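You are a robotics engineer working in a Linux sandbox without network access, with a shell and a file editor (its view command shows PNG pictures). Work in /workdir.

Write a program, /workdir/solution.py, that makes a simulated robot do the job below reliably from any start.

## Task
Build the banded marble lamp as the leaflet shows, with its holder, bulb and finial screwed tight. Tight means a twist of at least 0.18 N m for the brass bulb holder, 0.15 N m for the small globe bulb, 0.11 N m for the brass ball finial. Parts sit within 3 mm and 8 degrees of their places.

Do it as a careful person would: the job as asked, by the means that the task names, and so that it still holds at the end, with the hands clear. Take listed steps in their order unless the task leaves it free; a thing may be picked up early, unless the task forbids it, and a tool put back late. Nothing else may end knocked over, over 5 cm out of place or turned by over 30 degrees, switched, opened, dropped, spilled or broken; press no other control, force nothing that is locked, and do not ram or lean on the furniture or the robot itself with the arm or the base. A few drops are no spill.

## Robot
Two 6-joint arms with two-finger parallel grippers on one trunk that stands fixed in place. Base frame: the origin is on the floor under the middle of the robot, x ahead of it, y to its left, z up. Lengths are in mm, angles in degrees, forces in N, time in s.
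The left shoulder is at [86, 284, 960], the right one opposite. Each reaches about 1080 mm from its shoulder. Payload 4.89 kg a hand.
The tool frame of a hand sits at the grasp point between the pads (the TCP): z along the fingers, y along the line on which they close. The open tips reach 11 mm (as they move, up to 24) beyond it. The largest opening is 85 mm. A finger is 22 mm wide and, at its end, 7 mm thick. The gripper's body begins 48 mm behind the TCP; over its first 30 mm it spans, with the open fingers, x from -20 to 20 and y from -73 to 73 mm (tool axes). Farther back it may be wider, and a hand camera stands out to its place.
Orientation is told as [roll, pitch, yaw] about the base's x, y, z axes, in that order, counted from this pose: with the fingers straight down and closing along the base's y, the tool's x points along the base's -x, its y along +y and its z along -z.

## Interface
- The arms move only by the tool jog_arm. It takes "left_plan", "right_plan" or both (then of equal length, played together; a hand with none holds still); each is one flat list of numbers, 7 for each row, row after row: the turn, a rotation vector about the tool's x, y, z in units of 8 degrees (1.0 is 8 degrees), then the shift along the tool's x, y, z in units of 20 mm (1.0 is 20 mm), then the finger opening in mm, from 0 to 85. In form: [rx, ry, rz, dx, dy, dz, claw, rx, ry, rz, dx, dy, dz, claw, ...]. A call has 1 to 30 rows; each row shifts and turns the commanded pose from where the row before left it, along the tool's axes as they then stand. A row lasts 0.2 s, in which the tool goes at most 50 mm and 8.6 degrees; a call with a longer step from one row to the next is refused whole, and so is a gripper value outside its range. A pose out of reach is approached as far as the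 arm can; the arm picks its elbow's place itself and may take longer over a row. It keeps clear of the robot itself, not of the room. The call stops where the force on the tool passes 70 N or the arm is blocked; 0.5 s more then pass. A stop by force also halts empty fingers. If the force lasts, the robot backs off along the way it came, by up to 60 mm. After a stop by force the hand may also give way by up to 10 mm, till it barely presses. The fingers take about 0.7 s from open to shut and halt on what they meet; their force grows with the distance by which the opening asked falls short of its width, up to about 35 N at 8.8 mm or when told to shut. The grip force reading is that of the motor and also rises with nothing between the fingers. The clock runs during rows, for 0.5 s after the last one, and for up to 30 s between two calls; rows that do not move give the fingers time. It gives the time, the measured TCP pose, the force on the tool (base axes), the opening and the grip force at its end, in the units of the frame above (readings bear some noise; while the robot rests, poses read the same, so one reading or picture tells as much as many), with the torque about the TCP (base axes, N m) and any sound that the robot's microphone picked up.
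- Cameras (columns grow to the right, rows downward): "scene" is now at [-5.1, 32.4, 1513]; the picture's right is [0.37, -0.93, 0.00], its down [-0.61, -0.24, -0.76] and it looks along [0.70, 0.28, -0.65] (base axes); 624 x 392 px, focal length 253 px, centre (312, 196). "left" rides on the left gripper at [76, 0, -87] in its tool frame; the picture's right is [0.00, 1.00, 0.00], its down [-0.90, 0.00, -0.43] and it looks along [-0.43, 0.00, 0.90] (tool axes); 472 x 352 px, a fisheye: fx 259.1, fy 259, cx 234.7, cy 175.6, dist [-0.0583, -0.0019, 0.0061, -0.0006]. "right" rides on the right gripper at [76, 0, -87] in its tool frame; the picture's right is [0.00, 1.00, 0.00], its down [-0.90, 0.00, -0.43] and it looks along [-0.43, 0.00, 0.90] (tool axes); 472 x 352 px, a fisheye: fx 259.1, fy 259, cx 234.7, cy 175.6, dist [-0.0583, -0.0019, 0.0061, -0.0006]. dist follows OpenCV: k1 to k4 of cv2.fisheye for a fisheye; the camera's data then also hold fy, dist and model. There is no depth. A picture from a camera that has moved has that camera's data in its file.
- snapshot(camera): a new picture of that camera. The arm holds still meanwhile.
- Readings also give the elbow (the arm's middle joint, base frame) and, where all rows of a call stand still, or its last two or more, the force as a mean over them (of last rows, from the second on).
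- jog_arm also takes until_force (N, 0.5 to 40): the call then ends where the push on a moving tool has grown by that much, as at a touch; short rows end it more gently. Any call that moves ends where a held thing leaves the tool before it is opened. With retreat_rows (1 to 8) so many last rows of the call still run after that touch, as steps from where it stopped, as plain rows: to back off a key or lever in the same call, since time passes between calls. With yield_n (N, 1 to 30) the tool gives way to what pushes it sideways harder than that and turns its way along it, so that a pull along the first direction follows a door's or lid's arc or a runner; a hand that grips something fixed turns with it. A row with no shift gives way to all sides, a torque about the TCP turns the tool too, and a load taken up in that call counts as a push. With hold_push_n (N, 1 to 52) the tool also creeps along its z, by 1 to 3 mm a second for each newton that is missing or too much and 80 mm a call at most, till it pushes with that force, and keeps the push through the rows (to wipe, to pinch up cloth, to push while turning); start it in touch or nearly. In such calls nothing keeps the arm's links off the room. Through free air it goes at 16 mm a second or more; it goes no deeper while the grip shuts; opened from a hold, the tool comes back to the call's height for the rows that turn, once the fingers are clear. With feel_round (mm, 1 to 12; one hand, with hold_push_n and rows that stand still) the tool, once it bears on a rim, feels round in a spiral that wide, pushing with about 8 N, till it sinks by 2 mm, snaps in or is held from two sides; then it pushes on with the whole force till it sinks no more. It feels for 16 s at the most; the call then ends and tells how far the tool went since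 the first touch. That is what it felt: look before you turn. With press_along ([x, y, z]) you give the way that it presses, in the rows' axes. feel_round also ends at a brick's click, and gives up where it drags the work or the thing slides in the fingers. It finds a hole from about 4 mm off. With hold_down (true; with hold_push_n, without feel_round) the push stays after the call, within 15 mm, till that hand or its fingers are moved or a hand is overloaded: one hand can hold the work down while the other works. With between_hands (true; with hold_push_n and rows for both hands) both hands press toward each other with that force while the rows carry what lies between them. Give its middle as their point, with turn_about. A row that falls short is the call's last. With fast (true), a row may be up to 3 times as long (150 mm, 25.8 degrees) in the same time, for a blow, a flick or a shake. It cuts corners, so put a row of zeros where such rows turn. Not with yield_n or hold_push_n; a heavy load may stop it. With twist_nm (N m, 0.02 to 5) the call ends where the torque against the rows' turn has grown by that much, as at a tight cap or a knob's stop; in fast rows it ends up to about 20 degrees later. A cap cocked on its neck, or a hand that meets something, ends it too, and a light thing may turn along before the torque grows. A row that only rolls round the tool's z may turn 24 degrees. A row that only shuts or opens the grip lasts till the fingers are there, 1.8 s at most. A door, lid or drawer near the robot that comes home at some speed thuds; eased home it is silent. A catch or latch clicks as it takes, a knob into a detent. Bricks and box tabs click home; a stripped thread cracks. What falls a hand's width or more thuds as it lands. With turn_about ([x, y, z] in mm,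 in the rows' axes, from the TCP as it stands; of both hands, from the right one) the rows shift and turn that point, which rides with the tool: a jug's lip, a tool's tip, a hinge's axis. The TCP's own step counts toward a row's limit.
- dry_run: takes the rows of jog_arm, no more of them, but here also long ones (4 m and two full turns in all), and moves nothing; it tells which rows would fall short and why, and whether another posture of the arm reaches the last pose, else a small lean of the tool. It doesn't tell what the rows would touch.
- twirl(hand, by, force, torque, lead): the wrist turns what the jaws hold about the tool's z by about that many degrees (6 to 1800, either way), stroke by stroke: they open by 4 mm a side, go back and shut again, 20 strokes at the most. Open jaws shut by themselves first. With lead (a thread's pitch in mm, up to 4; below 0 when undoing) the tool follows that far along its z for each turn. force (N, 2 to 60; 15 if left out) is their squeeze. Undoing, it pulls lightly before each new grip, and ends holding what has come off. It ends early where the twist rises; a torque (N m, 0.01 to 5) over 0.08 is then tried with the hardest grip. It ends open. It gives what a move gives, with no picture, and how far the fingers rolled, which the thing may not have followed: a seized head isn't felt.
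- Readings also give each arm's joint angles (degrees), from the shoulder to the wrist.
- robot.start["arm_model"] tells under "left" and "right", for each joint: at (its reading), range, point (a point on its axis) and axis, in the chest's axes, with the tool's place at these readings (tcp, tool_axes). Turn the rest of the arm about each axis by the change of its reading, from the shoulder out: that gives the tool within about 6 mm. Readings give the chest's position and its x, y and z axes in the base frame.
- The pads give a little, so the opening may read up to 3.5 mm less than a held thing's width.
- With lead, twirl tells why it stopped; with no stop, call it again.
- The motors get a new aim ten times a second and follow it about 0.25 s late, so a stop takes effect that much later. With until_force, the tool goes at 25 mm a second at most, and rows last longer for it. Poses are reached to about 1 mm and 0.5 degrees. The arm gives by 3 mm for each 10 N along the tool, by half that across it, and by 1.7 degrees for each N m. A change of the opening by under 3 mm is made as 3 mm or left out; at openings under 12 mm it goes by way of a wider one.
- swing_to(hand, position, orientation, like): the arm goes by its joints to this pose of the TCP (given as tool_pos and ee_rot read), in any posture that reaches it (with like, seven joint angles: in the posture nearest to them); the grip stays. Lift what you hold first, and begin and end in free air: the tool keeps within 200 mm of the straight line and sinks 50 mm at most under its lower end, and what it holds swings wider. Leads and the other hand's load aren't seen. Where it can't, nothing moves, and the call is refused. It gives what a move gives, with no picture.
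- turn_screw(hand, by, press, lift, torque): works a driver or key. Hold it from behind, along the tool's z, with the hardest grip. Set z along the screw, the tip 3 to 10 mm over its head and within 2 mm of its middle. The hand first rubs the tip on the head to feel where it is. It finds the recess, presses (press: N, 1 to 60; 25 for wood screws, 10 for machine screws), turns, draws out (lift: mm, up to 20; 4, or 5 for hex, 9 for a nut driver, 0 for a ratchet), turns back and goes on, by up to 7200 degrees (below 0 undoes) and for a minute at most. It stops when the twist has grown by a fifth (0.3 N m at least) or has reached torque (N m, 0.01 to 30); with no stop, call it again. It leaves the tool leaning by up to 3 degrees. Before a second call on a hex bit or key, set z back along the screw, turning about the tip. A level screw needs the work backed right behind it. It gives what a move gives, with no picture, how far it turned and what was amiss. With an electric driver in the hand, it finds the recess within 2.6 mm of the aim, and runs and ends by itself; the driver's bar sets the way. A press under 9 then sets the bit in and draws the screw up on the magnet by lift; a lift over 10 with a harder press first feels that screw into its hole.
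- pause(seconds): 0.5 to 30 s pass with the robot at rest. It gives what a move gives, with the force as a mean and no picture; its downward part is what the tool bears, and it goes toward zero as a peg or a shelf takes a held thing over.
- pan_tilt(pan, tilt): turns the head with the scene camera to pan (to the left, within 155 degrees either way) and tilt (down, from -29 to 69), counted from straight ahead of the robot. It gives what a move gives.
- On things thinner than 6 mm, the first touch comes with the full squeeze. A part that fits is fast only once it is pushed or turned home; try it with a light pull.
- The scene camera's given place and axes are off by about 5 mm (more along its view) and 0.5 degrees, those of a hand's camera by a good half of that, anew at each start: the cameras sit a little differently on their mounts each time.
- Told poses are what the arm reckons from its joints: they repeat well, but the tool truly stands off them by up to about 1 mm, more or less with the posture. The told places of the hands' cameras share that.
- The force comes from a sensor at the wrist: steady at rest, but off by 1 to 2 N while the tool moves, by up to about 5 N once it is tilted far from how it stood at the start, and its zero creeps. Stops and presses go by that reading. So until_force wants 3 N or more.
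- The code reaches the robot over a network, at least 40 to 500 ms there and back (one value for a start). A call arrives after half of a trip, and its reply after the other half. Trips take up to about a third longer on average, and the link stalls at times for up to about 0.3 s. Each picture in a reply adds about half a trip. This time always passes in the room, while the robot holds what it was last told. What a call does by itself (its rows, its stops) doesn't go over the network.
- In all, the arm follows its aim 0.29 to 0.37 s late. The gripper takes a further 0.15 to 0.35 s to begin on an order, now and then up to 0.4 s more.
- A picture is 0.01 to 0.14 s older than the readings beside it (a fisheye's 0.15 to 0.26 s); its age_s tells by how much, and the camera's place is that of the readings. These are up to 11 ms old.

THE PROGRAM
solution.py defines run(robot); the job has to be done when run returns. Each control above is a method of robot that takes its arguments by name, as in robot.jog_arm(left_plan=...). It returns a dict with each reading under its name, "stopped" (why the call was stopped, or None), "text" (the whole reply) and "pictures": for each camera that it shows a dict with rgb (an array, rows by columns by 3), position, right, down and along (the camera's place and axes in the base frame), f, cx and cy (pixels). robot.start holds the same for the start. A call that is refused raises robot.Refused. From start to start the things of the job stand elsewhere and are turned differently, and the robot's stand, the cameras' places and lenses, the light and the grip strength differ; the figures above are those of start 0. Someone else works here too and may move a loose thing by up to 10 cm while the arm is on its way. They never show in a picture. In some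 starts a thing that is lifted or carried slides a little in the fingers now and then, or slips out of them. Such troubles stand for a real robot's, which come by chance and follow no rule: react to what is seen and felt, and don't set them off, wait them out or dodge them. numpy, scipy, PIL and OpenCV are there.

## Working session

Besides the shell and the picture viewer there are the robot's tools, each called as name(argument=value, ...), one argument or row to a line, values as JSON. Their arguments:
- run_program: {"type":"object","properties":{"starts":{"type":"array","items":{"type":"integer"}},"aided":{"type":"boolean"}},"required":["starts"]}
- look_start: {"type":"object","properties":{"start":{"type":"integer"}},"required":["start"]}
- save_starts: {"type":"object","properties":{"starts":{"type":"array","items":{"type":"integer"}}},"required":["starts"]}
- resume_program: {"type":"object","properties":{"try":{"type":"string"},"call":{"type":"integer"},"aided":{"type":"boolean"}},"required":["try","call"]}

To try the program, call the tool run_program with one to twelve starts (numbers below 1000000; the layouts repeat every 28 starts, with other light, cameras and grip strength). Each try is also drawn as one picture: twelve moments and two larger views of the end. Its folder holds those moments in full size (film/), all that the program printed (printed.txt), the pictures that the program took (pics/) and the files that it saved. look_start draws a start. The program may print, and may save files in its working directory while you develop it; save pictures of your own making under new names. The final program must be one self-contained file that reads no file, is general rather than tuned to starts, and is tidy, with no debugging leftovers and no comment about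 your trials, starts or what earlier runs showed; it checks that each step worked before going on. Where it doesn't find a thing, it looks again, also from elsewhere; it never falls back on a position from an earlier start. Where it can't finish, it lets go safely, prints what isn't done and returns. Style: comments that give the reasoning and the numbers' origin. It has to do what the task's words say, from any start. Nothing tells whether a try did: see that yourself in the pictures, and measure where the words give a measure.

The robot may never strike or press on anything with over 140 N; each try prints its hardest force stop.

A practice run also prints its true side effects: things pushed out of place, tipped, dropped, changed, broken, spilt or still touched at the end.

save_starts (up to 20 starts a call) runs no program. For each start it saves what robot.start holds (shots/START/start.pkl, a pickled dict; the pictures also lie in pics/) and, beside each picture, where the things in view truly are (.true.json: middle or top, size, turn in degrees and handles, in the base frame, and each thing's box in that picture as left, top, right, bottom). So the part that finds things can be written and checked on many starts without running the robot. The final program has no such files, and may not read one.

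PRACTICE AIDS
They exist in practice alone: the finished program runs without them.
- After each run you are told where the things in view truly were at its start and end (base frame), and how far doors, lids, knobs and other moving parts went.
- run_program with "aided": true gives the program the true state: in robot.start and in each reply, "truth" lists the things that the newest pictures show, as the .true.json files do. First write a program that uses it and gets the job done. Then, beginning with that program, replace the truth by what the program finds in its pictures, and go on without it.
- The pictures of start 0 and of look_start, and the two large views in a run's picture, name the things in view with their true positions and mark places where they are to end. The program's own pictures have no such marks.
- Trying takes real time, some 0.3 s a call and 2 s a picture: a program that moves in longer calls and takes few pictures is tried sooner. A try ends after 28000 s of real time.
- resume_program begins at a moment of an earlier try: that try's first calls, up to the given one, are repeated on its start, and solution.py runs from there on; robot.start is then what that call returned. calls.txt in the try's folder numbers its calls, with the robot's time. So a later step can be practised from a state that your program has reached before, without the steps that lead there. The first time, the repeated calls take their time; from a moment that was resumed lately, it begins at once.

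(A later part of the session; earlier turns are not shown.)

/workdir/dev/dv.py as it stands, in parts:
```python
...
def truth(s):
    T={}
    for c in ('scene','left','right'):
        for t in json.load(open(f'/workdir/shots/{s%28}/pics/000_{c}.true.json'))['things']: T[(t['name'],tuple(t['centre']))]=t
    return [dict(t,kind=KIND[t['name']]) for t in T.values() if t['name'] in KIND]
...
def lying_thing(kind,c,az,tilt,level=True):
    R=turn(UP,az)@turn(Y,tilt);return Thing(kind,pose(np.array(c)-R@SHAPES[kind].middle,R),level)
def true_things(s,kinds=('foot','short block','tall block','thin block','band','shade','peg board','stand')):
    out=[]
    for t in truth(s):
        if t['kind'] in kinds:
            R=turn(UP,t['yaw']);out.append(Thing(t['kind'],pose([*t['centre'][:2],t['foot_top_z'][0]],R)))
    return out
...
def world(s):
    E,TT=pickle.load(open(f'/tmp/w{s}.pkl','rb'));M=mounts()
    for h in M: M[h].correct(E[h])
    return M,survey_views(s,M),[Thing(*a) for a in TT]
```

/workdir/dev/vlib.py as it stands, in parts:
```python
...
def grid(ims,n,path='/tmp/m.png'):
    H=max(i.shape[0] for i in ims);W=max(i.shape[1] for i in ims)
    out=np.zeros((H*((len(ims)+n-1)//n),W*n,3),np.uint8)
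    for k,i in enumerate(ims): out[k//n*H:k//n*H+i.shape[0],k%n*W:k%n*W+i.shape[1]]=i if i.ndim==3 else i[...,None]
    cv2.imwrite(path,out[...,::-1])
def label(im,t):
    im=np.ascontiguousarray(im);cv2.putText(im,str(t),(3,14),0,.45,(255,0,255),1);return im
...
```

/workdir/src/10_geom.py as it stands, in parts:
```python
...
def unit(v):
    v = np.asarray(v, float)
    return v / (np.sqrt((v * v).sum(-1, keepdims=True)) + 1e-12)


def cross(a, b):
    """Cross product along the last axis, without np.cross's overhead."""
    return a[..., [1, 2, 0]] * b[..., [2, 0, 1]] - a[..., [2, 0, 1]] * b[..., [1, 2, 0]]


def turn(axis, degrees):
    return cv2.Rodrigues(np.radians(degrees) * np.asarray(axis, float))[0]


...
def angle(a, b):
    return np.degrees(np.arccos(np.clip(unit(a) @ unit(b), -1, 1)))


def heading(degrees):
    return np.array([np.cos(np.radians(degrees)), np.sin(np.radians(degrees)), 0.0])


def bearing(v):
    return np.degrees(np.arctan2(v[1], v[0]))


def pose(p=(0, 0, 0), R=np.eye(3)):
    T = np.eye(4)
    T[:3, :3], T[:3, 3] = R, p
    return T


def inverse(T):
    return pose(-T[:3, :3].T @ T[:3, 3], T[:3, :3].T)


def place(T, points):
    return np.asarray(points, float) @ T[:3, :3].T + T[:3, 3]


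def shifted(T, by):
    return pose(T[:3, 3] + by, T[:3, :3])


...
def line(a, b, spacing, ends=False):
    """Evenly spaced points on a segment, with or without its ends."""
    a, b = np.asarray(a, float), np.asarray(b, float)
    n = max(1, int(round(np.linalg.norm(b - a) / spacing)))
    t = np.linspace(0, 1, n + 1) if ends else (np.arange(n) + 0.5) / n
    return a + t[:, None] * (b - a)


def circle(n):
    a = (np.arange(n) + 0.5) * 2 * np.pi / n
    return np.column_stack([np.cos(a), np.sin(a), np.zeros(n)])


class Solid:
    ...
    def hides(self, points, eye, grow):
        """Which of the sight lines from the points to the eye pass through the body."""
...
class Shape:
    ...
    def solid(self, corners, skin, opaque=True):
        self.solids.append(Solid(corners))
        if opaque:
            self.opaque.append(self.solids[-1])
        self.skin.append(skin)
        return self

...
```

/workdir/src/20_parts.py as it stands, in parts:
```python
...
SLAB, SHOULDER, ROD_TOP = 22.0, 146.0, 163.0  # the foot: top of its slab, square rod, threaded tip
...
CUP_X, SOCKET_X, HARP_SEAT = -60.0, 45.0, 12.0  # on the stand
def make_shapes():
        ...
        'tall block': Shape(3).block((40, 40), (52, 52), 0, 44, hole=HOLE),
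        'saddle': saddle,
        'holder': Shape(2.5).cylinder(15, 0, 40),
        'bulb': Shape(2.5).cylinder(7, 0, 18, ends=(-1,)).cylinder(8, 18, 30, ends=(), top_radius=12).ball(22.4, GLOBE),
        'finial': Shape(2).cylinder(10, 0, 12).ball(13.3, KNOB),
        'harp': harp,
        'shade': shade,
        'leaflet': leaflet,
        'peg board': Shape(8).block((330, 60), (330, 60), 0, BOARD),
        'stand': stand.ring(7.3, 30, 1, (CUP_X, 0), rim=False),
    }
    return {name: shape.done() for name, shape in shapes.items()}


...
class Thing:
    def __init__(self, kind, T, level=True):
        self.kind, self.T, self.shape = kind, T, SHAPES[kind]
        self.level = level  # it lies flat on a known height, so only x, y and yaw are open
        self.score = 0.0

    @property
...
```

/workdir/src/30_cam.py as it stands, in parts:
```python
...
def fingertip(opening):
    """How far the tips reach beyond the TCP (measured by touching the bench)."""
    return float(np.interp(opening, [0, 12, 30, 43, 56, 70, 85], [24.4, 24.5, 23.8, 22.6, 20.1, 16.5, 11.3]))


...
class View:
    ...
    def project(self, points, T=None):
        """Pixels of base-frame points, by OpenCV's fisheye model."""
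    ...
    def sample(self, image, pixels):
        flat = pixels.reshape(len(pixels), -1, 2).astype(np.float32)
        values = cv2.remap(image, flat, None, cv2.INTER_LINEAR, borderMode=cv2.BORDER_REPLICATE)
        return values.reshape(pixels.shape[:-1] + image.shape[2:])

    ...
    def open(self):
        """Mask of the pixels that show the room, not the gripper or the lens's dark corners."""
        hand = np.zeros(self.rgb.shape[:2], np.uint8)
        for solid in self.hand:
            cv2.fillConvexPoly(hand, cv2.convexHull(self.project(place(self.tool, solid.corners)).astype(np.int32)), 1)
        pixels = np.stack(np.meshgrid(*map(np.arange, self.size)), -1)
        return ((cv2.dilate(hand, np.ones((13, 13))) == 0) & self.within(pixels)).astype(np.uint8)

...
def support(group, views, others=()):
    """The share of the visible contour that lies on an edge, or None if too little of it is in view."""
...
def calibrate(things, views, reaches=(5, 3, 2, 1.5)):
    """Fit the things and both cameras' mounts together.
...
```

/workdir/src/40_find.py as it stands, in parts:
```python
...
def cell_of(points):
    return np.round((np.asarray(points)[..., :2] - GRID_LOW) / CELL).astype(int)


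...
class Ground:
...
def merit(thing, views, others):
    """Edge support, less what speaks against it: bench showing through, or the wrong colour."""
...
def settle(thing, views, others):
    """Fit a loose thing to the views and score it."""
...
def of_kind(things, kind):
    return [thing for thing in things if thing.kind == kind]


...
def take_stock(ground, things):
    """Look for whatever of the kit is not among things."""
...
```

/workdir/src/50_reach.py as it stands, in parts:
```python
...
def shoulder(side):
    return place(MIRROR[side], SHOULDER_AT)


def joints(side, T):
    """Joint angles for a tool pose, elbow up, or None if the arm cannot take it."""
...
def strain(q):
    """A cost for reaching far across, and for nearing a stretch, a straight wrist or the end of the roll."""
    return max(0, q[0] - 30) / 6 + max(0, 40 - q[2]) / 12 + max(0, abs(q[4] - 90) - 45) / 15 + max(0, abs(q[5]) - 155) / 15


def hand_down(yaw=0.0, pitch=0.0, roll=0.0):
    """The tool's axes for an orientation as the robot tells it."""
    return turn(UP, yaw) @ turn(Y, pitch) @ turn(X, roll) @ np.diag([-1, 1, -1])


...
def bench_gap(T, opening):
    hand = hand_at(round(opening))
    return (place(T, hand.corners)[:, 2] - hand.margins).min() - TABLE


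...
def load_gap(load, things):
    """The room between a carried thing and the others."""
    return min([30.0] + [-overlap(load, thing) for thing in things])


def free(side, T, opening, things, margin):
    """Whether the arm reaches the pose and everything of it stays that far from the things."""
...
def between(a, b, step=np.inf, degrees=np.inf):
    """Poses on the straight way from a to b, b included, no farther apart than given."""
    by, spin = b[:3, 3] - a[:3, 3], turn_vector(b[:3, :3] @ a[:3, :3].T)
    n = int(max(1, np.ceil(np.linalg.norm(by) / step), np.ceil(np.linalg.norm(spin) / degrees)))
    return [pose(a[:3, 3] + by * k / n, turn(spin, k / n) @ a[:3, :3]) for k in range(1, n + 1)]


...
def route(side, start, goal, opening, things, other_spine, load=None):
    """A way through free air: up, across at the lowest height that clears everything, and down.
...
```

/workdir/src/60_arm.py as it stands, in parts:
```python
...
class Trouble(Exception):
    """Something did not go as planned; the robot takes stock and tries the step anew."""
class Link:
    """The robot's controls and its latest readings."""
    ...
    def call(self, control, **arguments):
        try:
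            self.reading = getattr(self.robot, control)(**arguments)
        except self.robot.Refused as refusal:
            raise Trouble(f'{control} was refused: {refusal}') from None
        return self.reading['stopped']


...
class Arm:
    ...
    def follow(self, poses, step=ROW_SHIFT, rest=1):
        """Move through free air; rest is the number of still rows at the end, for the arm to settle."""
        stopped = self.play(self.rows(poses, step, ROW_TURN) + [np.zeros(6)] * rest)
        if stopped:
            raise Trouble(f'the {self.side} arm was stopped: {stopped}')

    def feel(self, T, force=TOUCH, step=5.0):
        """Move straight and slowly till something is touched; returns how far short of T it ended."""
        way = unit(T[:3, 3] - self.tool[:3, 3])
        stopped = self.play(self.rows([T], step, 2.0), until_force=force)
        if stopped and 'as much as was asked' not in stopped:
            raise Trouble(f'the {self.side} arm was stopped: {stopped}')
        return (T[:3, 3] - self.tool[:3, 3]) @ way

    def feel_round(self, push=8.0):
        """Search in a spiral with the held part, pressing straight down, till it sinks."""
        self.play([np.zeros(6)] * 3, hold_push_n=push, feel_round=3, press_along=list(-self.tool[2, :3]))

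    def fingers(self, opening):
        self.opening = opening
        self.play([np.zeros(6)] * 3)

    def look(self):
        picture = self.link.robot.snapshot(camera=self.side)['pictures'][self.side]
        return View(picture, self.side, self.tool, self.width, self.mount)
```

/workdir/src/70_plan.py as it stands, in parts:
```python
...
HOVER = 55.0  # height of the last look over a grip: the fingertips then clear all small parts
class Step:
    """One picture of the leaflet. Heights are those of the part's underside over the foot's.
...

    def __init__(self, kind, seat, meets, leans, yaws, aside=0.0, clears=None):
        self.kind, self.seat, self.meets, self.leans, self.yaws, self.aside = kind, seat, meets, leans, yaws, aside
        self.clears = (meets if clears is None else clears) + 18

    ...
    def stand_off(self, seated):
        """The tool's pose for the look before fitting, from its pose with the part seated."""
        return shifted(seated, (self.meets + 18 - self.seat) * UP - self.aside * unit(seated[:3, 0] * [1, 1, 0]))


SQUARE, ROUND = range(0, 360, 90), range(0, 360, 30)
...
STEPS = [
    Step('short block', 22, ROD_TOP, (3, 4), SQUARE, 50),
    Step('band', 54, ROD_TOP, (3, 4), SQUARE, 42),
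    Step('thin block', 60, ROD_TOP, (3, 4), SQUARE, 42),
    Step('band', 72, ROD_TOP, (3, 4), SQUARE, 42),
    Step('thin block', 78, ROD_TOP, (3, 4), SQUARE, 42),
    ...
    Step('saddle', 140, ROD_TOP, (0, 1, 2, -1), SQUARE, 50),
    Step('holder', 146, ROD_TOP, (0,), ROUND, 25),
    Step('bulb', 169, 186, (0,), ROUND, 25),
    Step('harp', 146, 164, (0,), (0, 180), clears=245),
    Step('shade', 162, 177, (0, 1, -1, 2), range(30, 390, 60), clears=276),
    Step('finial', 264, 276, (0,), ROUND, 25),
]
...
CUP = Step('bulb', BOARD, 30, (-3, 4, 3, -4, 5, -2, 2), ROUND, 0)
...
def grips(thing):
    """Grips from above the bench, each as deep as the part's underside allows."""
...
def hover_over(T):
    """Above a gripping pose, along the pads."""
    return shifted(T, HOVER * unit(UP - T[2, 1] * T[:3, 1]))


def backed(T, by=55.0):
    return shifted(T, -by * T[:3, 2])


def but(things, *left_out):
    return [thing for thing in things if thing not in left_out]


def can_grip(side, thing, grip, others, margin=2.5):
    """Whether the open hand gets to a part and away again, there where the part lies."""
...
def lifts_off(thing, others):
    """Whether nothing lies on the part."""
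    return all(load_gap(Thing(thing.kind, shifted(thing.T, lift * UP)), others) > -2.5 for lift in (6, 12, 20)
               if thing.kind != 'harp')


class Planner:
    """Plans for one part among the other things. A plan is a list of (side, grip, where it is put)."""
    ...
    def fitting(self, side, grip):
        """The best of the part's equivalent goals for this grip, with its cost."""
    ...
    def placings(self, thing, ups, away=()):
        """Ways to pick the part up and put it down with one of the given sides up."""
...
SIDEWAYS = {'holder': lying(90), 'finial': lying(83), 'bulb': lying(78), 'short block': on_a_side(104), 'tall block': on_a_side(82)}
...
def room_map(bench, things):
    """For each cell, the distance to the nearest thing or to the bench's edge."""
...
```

```bash
cd /workdir; cat > src/80_shop.py <<'E'
# ======================================================================================
# What the robot knows of the bench, and how it looks at it
# ======================================================================================

# x, y, pitch and yaw of the hand for the overview. Every place within reach is seen from at
# least three sides, and 300 mm over the bench the hand clears all that stands on it at first.
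OVERVIEW = {
    'left': [(700, 660, 0, 0), (800, 620, -10, -70), (870, 420, -8, 0), (700, 400, 0, 0), (790, 300, -5, 90),
             (820, 170, -10, -10), (680, 150, 0, 0)],
    'right': [(680, 60, 0, 0), (830, -30, -18, 15), (790, -60, -12, -80), (680, -200, 0, 0), (860, -230, -8, 0),
              (790, -280, 0, 80)],
}
CLOSE_REACHES = (8, 5, 3, 2, 1.2)  # px: a close picture shows the survey's 2 to 3 mm of error larger
LEANING = (8, 8, 0.7, 1.5, 1.5, 8)  # one picture tells little of height and tilt, so these stay near what is known


def viewpoints(point, distance, things, count):
    """Poses from which a hand camera sees a point from different sides."""
    options = []
    for side, yaw, lean in itertools.product(SIDES, range(0, 360, 30), (0, 20, 40)):
        outward = unit((point - shoulder(side)) * [1, 1, 0])
        R = turn(cross(outward, UP), lean) @ hand_down(yaw)
        T = pose(point - R @ place(CAMERA, distance * UP), R)
        q, sight = joints(side, T), R @ CAMERA[:3, 2]
        if q is not None and sight[2] < -0.6:
            options.append((strain(q) + lean / 40 + q[0] / 40, side, T, sight))
    chosen = []
    while options and len(chosen) < count:
        # A second picture is worth most from a new direction, and quickest with the same arm.
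        options.sort(key=lambda o: o[0] + sum(max(0, 55 - angle(o[3], c[3])) / 12 + (o[1] != c[1]) for c in chosen))
        _, side, T, _ = option = options.pop(0)
        eye = place(T, CAMERA[:3, 3])
        hidden = any(solid.hides(place(inverse(thing.T), [point]), place(inverse(thing.T), eye), 3.0)[0]
                     for thing in things if np.linalg.norm(thing.middle - point) > 25 for solid in thing.shape.solids)
        if not hidden and bench_gap(T, 85) > 55 and free(side, T, 85, things, 15):
            chosen.append(option)
    return [(side, T) for _, side, T, _ in chosen]


def grooves(holder, view):
    """The ripple in brightness along the holder's upper half less that along its lower half."""
    eye = place(inverse(holder.T), view.T[:3, 3])
    heights = np.arange(5, 35.1, 0.25)
    skin = np.array([15 * heading(bearing(eye) + a) + heights[:, None] * UP for a in range(-50, 51, 10)])
    profile = view.sample(view.rgb.astype(np.float32), view.project(place(holder.T, skin))).mean(-1)
    # The grooves are 3 mm apart, which is 12 samples: the difference of two blurs passes that.
    ripple = abs(cv2.GaussianBlur(profile, (9, 1), 1.5) - cv2.GaussianBlur(profile, (31, 1), 6))
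    return ripple[:, (heights > 22) & (heights < 33)].mean() - ripple[:, (heights > 7) & (heights < 18)].mean()


class Workshop:
    def __init__(self, robot):
        self.link = Link(robot)
        self.arms = {side: Arm(self.link, side) for side in SIDES}
        self.things = []  # all that is known to be on the bench or in a hand
        self.lamp = []  # the foot and the parts fitted to it, in order
        self.bench = None

    def loose(self, kind=None):
        return [thing for thing in but(self.things, *self.lamp) if kind in (None, thing.kind)]

    def travel(self, arm, T):
        load = None if arm.held is None else (arm.held.kind, arm.in_hand)
        way = route(arm.side, arm.tool, T, arm.opening if load is None else arm.width + 4, but(self.things, arm.held),
                    self.arms[OTHER[arm.side]].spine, load)
        if way is None:
            raise Trouble(f'the {arm.side} arm finds no free way')
        arm.follow(way, rest=2)

    def park(self, arm):
        if np.linalg.norm(arm.tool[:3, 3] - PARK[arm.side][:3, 3]) > 20:
            self.travel(arm, PARK[arm.side])

    def go(self, arm, T):
        self.park(self.arms[OTHER[arm.side]])
        self.travel(arm, T)

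    def views_from(self, poses):
        """Pictures from those of the poses that can be got to."""
        views = []
        for side, T in poses:
            arm = self.arms[side]
            try:
                self.go(arm, T)
            except Trouble:
                continue
            if arm.opening < 85:  # wide open, the fingers hide the least
                arm.fingers(85)
            views.append(arm.look())
        return views

    def overview(self):
        poses = []
        for side in SIDES:
            for x, y, pitch, yaw in OVERVIEW[side]:
                heights = (pose((x, y, TABLE + z), hand_down(yaw, pitch)) for z in (300, 330, 360))
                poses += [(side, T) for T in heights if free(side, T, 85, self.things, 25)][:1]
        return self.views_from(poses)

    def survey(self):
        """Look the whole bench over: keep what is where it was, and search for the rest."""
        views, first = self.overview(), self.bench is None
        if first:
            calibrate([], views, (5, 4, 2))
        ground = Ground(views)
        if first:
            self.bench = ground.bench
        self.things = self.lamp + [thing for thing in self.loose() if (settle(thing, views, self.things) or 0) > TRUSTED]
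        take_stock(ground, self.things)
        if first:
            calibrate([thing for thing in self.things if thing.kind != 'leaflet'], views, (2, 1.5))

    def confirm(self, group, views):
        """Correct the place of things that stand together from close pictures, which must show them."""
        before = [thing.T for thing in group]
        fit(group, views, self.things, RESTING if group[0].level else LEANING, CLOSE_REACHES)
        score = merit(group[0], views, self.things) if len(group) == 1 else support(group, views, self.things)
        if (score or 0) < TRUSTED:
            for thing, T in zip(group, before):
                thing.T = T
            raise Trouble(f'the {group[0].kind} is not seen where it was')

    def inspect(self, thing):
        """Two close pictures settle a part's tilt, and which end of the holder is which."""
        views = self.views_from(viewpoints(thing.middle, 175, self.things, 2))
        if not thing.level:
            fit([thing], views, self.things, FREE, CLOSE_REACHES)
        self.confirm([thing], views)
        if thing.kind == 'holder' and sum(grooves(thing, view) for view in views) < 0:
            thing.T = thing.T @ pose(2 * thing.shape.middle, turn(X, 180))
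        thing.inspected = True

    def see_held(self, arm, view):
        """Find how the part lies between the pads. They leave it free to slide along them and to pivot."""
        frame = view.tool @ pose((fingertip(arm.width) - 10) * UP)
        spread = (3, 0.4, 3, 0.3, 1.5, 0.3)
        score = fit([arm.held], [view], self.things, spread, CLOSE_REACHES, frame)
        arm.in_hand = inverse(view.tool) @ arm.held.T
        return score


E
cat > src/90_job.py <<'E'
# ======================================================================================
# Building the lamp
# ======================================================================================

FIXED = ('leaflet', 'peg board', 'stand')  # these are to stay where they are


def hosts(side, base, others):
    """Whether this arm can fit every part to a foot at base."""
    for step in STEPS:
        planner = Planner(others, None, step, base)
        if not any(planner.fitting(side, grip) for grip in grips(Thing(step.kind, base)) if grip.lean in step.leans[:2]):
            return False
    return True


def sites(bench, foot, others):
    """Poses for the foot, best first: with room all round, and in reach of both arms if that can be had.

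    The harp stands nowhere but in its stand, so it cannot change hands on the way.
    """
    harp_sides = [side for side in SIDES for harp in of_kind(others, 'harp')
                  if any(can_grip(side, harp, grip, but(others, harp)) for grip in grips(harp) if grip.lean == 0)]
    room = room_map(bench, others)
    places = [np.array([x, y, TABLE]) for x in np.arange(660.0, 900, 15) for y in np.arange(-400.0, 600, 15)]
    options = []
    for T in [foot.T] + [pose(p) for p in places]:
        # The finial is the highest grip, and so sets the reach.
        reached = [side for side in SIDES if joints(side, pose(T[:3, 3] + 365 * UP, hand_down())) is not None]
        space = room[tuple(np.clip(cell_of(T[:3, 3]), 0, np.subtract(GRID_SIZE, 1)))]
        if set(reached) & set(harp_sides or SIDES) and space > 66:
            options.append((min(space, 125) + 32 * len(reached) + 25 * (T is foot.T), T, reached))
    for _, T, reached in sorted(options, key=lambda option: -option[0]):
        trials = [Thing('foot', T @ pose(R=turn(UP, yaw))) for yaw in ((0,) if T is foot.T else (0, 15, -15, 30, -30, 45))]
        there = max(trials, key=lambda trial: load_gap(trial, others))
        if T is foot.T or load_gap(there, others) > 8:
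            if all(hosts(side, there.T, others + [there]) for side in reached):
                yield there


class Fitter(Workshop):
    def pick(self, arm, part, grip):
        self.go(arm, hover_over(part.T @ grip.G))
        arm.fingers(grip.opening)
        self.confirm([part], [arm.look()])
        T = part.T @ grip.G
        arm.follow([(between(T, hover_over(T), HOVER / 2 + 1))[0]], step=20)
        if arm.feel(T) > 1.5:
            raise Trouble(f'the fingers met something beside the {part.kind}')
        off = (inverse(T) @ arm.tool)[:3, 3] * [1, 0, 1]  # closing centres the part between the pads
        arm.fingers(0)
        if not grip.width - 4.5 < arm.width < grip.width + 3.5:
            raise Trouble(f'the fingers shut to {arm.width} mm on the {part.kind}')
        arm.held, arm.in_hand = part, inverse(grip.G @ pose(off))
        if arm.feel(shifted(arm.tool, 22 * UP), force=25) > 3:
            raise Trouble(f'the {part.kind} is caught')
        arm.follow([shifted(arm.tool, (HOVER - 22) * UP)], step=15)

    def release(self, arm, grip):
        arm.held = None
        arm.fingers(grip.opening)

    def put(self, arm, grip, T):
        """Set the held part down on the bench."""
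        part = arm.held
        self.go(arm, hover_over(T @ inverse(arm.in_hand)))
        self.see_held(arm, arm.look())
        tool = T @ inverse(arm.in_hand)
        arm.follow([shifted(tool, 12 * UP)], step=15)
        if not 0.5 < arm.feel(shifted(tool, -7 * UP), step=3) < 12:
            raise Trouble(f'the {part.kind} did not meet the bench where it should')
        self.release(arm, grip)
        part.T, part.level = T, True
        arm.follow([hover_over(arm.tool)], step=15, rest=2)
        self.confirm([part], [arm.look()])

    def mate(self, arm, step, goal, partner):
        """Lower the held part onto its partner; returns the height that it has come to."""
        part, goal = arm.held, inverse(partner[0].T) @ goal

        def tool_at(height):
            return shifted(partner[0].T @ goal, (height - step.seat) * UP) @ inverse(arm.in_hand)

        def reached():
            return part.T[2, 3] - TABLE

        self.go(arm, step.stand_off(tool_at(step.seat)))
        # Part and partner in one picture: what is left of the camera's errors shifts both alike.
        view = arm.look()
        self.see_held(arm, view)
        self.confirm(partner, [view])
        # Each short move ends nearer its aim than a long one does.
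        for over in (18, 8, 4):
            arm.follow([tool_at(step.meets + over)], step=15)
        for _ in range(4):
            arm.feel(shifted(arm.tool, (step.rests - 6 - reached()) * UP))
            if reached() < step.rests + 2.5:
                return reached()
            arm.feel_round()
        raise Trouble(f'the {part.kind} does not go on')

    def attach(self, arm, step, grip, goal, partner):
        part, goal_on_partner = arm.held, inverse(partner[0].T) @ goal
        self.mate(arm, step, goal, partner)
        if step.thread:
            self.screw(arm, step)
        self.release(arm, grip)
        part.T, part.level = partner[0].T @ goal_on_partner, True
        arm.follow([backed(arm.tool)], step=15, rest=2)
        self.confirm(partner + [part], [arm.look()])

    def screw(self, arm, step):
        pitch, torque = step.thread
        for _ in range(6):
            stopped = self.link.call('twirl', hand=arm.side, by=720, force=15, torque=torque, lead=pitch)
            if stopped:
                return
        raise Trouble(f'the {step.kind} does not come tight')

    def set_up_foot(self):
        foot, others = self.loose('foot')[0], but(self.things, *self.loose('foot'))
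        planner = Planner(others, self.bench)
        picks = [(side, grip) for _, side, grip in planner.picks(foot, range(-1, 5)) if can_grip(side, foot, grip, others)]
        for there in itertools.islice(sites(self.bench, foot, others), 25):
            if np.allclose(there.T, foot.T):
                break
            ways = [(side, grip, Thing('foot', there.T @ pose(R=turn(UP, yaw)))) for side, grip in picks for yaw in SQUARE]
            ways = [way for way in ways if can_grip(way[0], way[2], way[1], others)]
            if ways:
                side, grip, there = min(ways, key=lambda w: abs(w[1].lean) / 4 + strain(joints(w[0], foot.T @ w[1].G))
                                        + strain(joints(w[0], w[2].T @ w[1].G)) + angle(w[2].T[:3, 0], foot.T[:3, 0]) / 180)
                self.pick(self.arms[side], foot, grip)
                self.put(self.arms[side], grip, there.T)
                break
        else:
            raise Trouble('there is no place to build the lamp')
        self.lamp = [foot]

    def advance(self, step):
        """Make the next move toward fitting this step's part."""
        parts = self.loose(step.kind)
        if not parts:
            raise Trouble(f'no {step.kind} is to be seen')
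        for part in parts:
            if not part.inspected and (part.kind == 'holder' or not part.level):
                self.inspect(part)
        partner, base = self.lamp, self.lamp[0].T
        if step.kind == 'bulb' and parts[0].T[2, 2] < 0.9:
            step, partner = CUP, self.loose('stand')
            base = partner[0].T @ pose(CUP_X * X)
        for regrips, part in itertools.product(range(3), parts):
            others = but(self.things, part)
            plan = lifts_off(part, others) and Planner(others, self.bench, step, base).plan(part, regrips)
            if plan:
                side, grip, T = plan[0]
                self.pick(self.arms[side], part, grip)
                if len(plan) > 1:
                    self.put(self.arms[side], grip, T)
                else:
                    self.attach(self.arms[side], step, grip, T, partner)
                    if step is not CUP:
                        self.lamp.append(part)
                return
        self.make_room(step, base, parts)

    def make_room(self, step, base, parts):
        """Move a loose neighbour that keeps the hand from a part."""
        pairs = [(part, other) for part in parts for other in but(self.loose(), part)
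                 if other.kind not in FIXED + ('harp',) and np.linalg.norm(other.middle - part.middle) < 130 + other.shape.radius]
        for part, other in sorted(pairs, key=lambda pair: np.linalg.norm(pair[0].middle - pair[1].middle)):
            rest = but(self.things, part, other)
            if lifts_off(part, rest) and any(Planner(rest, self.bench, step, base).plan(part, regrips) for regrips in (0, 1)):
                if self.shift_aside(other, part):
                    return
        raise Trouble(f'no grip on the {step.kind} is free')

    def shift_aside(self, thing, away_from):
        others = but(self.things, thing)
        if not thing.level and not thing.inspected:
            self.inspect(thing)
        ups = [UP] if thing.T[2, 2] > 0.7 else SIDEWAYS.get(thing.kind, lambda up: [])(thing.T[2, :3])
        away = [(away_from.middle, 170), (self.lamp[0].middle, 190)]
        for side, grip, there in Planner(others, self.bench).placings(thing, ups, away) if lifts_off(thing, others) else ():
            self.pick(self.arms[side], thing, grip)
            self.put(self.arms[side], grip, there.T)
            return True
        return False

    def recover(self):
        for arm in self.arms.values():
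            if arm.held is not None and arm.width > 1:
                raise SystemExit('holding')
            arm.held = None
            if arm.opening == 0:
                arm.fingers(min(85, arm.width + 20))
            if arm.tool[2, 3] < 900:
                arm.follow([shifted(arm.tool, 55 * UP)], step=15)
        self.survey()

    def build(self):
        troubles = 0
        while len(self.lamp) <= len(STEPS) and troubles < 4:
            try:
                if self.bench is None:
                    self.survey()
                elif not self.lamp:
                    self.set_up_foot()
                else:
                    self.advance(STEPS[len(self.lamp) - 1])
            except Trouble as trouble:
                print(f'{trouble}; looking again')
                troubles += 1
                self.recover()
        for arm in self.arms.values():
            self.park(arm)


def run(robot):
    Fitter(robot).build()
E
python3 - <<'E'
p='/workdir/src/70_plan.py';s=open(p).read()
s=s.replace('''    def __init__(self, kind, seat, meets, leans, yaws, aside=0.0, clears=None):
        self.kind, self.seat, self.meets, self.leans, self.yaws, self.aside = kind, seat, meets, leans, yaws, aside
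''','''    def __init__(self, kind, seat, meets, leans, yaws, aside=0.0, clears=None, rests=None, thread=None):
        self.kind, self.seat, self.meets, self.leans, self.yaws, self.aside = kind, seat, meets, leans, yaws, aside
        self.rests, self.thread = seat if rests is None else rests, thread
''')
s=s.replace("Step('holder', 146, ROD_TOP, (0,), ROUND, 25),","Step('holder', 146, ROD_TOP, (0,), ROUND, 25, rests=158, thread=(1.5, 0.27)),")
s=s.replace("Step('bulb', 169, 186, (0,), ROUND, 25),","Step('bulb', 169, 186, (0,), ROUND, 25, rests=181, thread=(2.8, 0.22)),")
s=s.replace("Step('finial', 264, 276, (0,), ROUND, 25),","Step('finial', 264, 276, (0,), ROUND, 25, rests=272, thread=(1.0, 0.16)),")
open(p,'w').write(s)
p='/workdir/src/20_parts.py';s=open(p).read()
s=s.replace("        self.score = 0.0\n","        self.score, self.inspected = 0.0, False\n")
open(p,'w').write(s)
E
cd dev; cat > t20.py <<'E'
from dv import *
for s in map(int,sys.argv[1:]):
    M,V,TH=world(s);sd=of_kind(TH,'stand')[0];bench=Ground(V).bench
    TH.append(Thing('harp',sd.T@pose((SOCKET_X,0,HARP_SEAT)),False))
    foot=of_kind(TH,'foot')[0];o=but(TH,foot);t0=time.time()
    S=next(sites(bench,foot,o),None)
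    print(s,'foot',foot.T[:2,3],'site',S and (S.T[:2,3],round(bearing(S.T[:3,0])),round(load_gap(S,o)),room_map(bench,o)[tuple(cell_of(S.T[:3,3]))].round(),[h for h in SIDES if hosts(h,S.T,o)]),f'{time.time()-t0:.1f}s')
E
python3 t20.py 0 1 2 3 4 5 6 7 8 9 10 11
```

```text
0 foot [954.03   3.69] site (array([ 720., -355.]), 0, 30, np.float32(112.0), ['right']) 0.7s
1 foot [844.17 146.79] site (array([690.,  80.]), 15, 13, np.float32(73.0), ['left', 'right']) 0.8s
2 foot [876.86 188.76] site (array([ 750., -370.]), -15, 25, np.float32(86.0), ['right']) 0.7s
3 foot [860.01 162.01] site (array([735.,  20.]), -15, 19, np.float32(78.0), ['left', 'right']) 0.8s
4 foot [891.35 231.25] site (array([705.,  50.]), 0, 17, np.float32(76.0), ['left', 'right']) 0.8s
5 foot [858.33 108.97] site (array([ 855., -355.]), 0, 30, np.float32(98.0), ['right']) 0.9s
6 foot [792.79 155.16] site (array([ 855., -295.]), 0, 30, np.float32(121.0), ['right']) 0.8s
7 foot [994.29 125.6 ] site (array([720., -40.]), 30, 18, np.float32(68.0), ['left', 'right']) 1.0s
8 foot [899.73 101.77] site (array([ 825., -340.]), 0, 30, np.float32(130.0), ['right']) 0.8s
9 foot [903.36 102.57] site (array([ 825., -370.]), 45, 30, np.float32(98.0), ['right']) 0.9s
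10 foot [793.96 316.74] site (array([ 840., -295.]), 0, 30, np.float32(125.0), ['right']) 0.7s
11 foot [881.92 151.85] site (array([ 765., -295.]), 0, 30, np.float32(112.0), ['right']) 0.6s
```

```bash
cd /workdir/dev; cat > map2.py <<'E'
from dv import *
COL={'foot':(255,255,255),'shade':(200,170,120),'stand':(160,110,40),'peg board':(160,110,40),'band':(255,220,0),'saddle':(255,120,0),'holder':(255,0,0),'bulb':(0,255,255),'finial':(255,0,255),'harp':(0,255,0),'leaflet':(120,120,255)}
def draw(TH,tag='',k=.4):
    im=np.zeros((int(640*k),int(1200*k),3),np.uint8)
    px=lambda P:np.column_stack([(750-P[:,1])*k,(1200-P[:,0])*k]).astype(np.int32)
    for h in SIDES:
        for r in (830,925): cv2.circle(im,tuple(px(shoulder(h)[None])[0].tolist()),int(r*k),(60,60,60))
    for t in TH: cv2.polylines(im,[cv2.convexHull(px(place(t.T,t.shape.corners)))],True,COL.get(t.kind,(200,200,200)))
    cv2.line(im,tuple(px(np.array([[600,900]]))[0].tolist()),tuple(px(np.array([[600,-900]]))[0].tolist()),(0,90,0));cv2.line(im,(int(750*k),0),(int(750*k),999),(40,40,40))
    return label(im,tag)
if __name__=='__main__':
    ims=[]
    for s in range(28):
        TH=true_things(s,('foot','short block','tall block','thin block','band','shade','peg board','stand','saddle','harp'))
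        TH+=[lying_thing(t['kind'],t['centre'],0,90) for t in truth(s) if t['kind'] in('holder','bulb','finial')]
        ims.append(draw(TH,s,.37))
    grid(ims,4)
E
python3 map2.py
```

```text
(no output)
```

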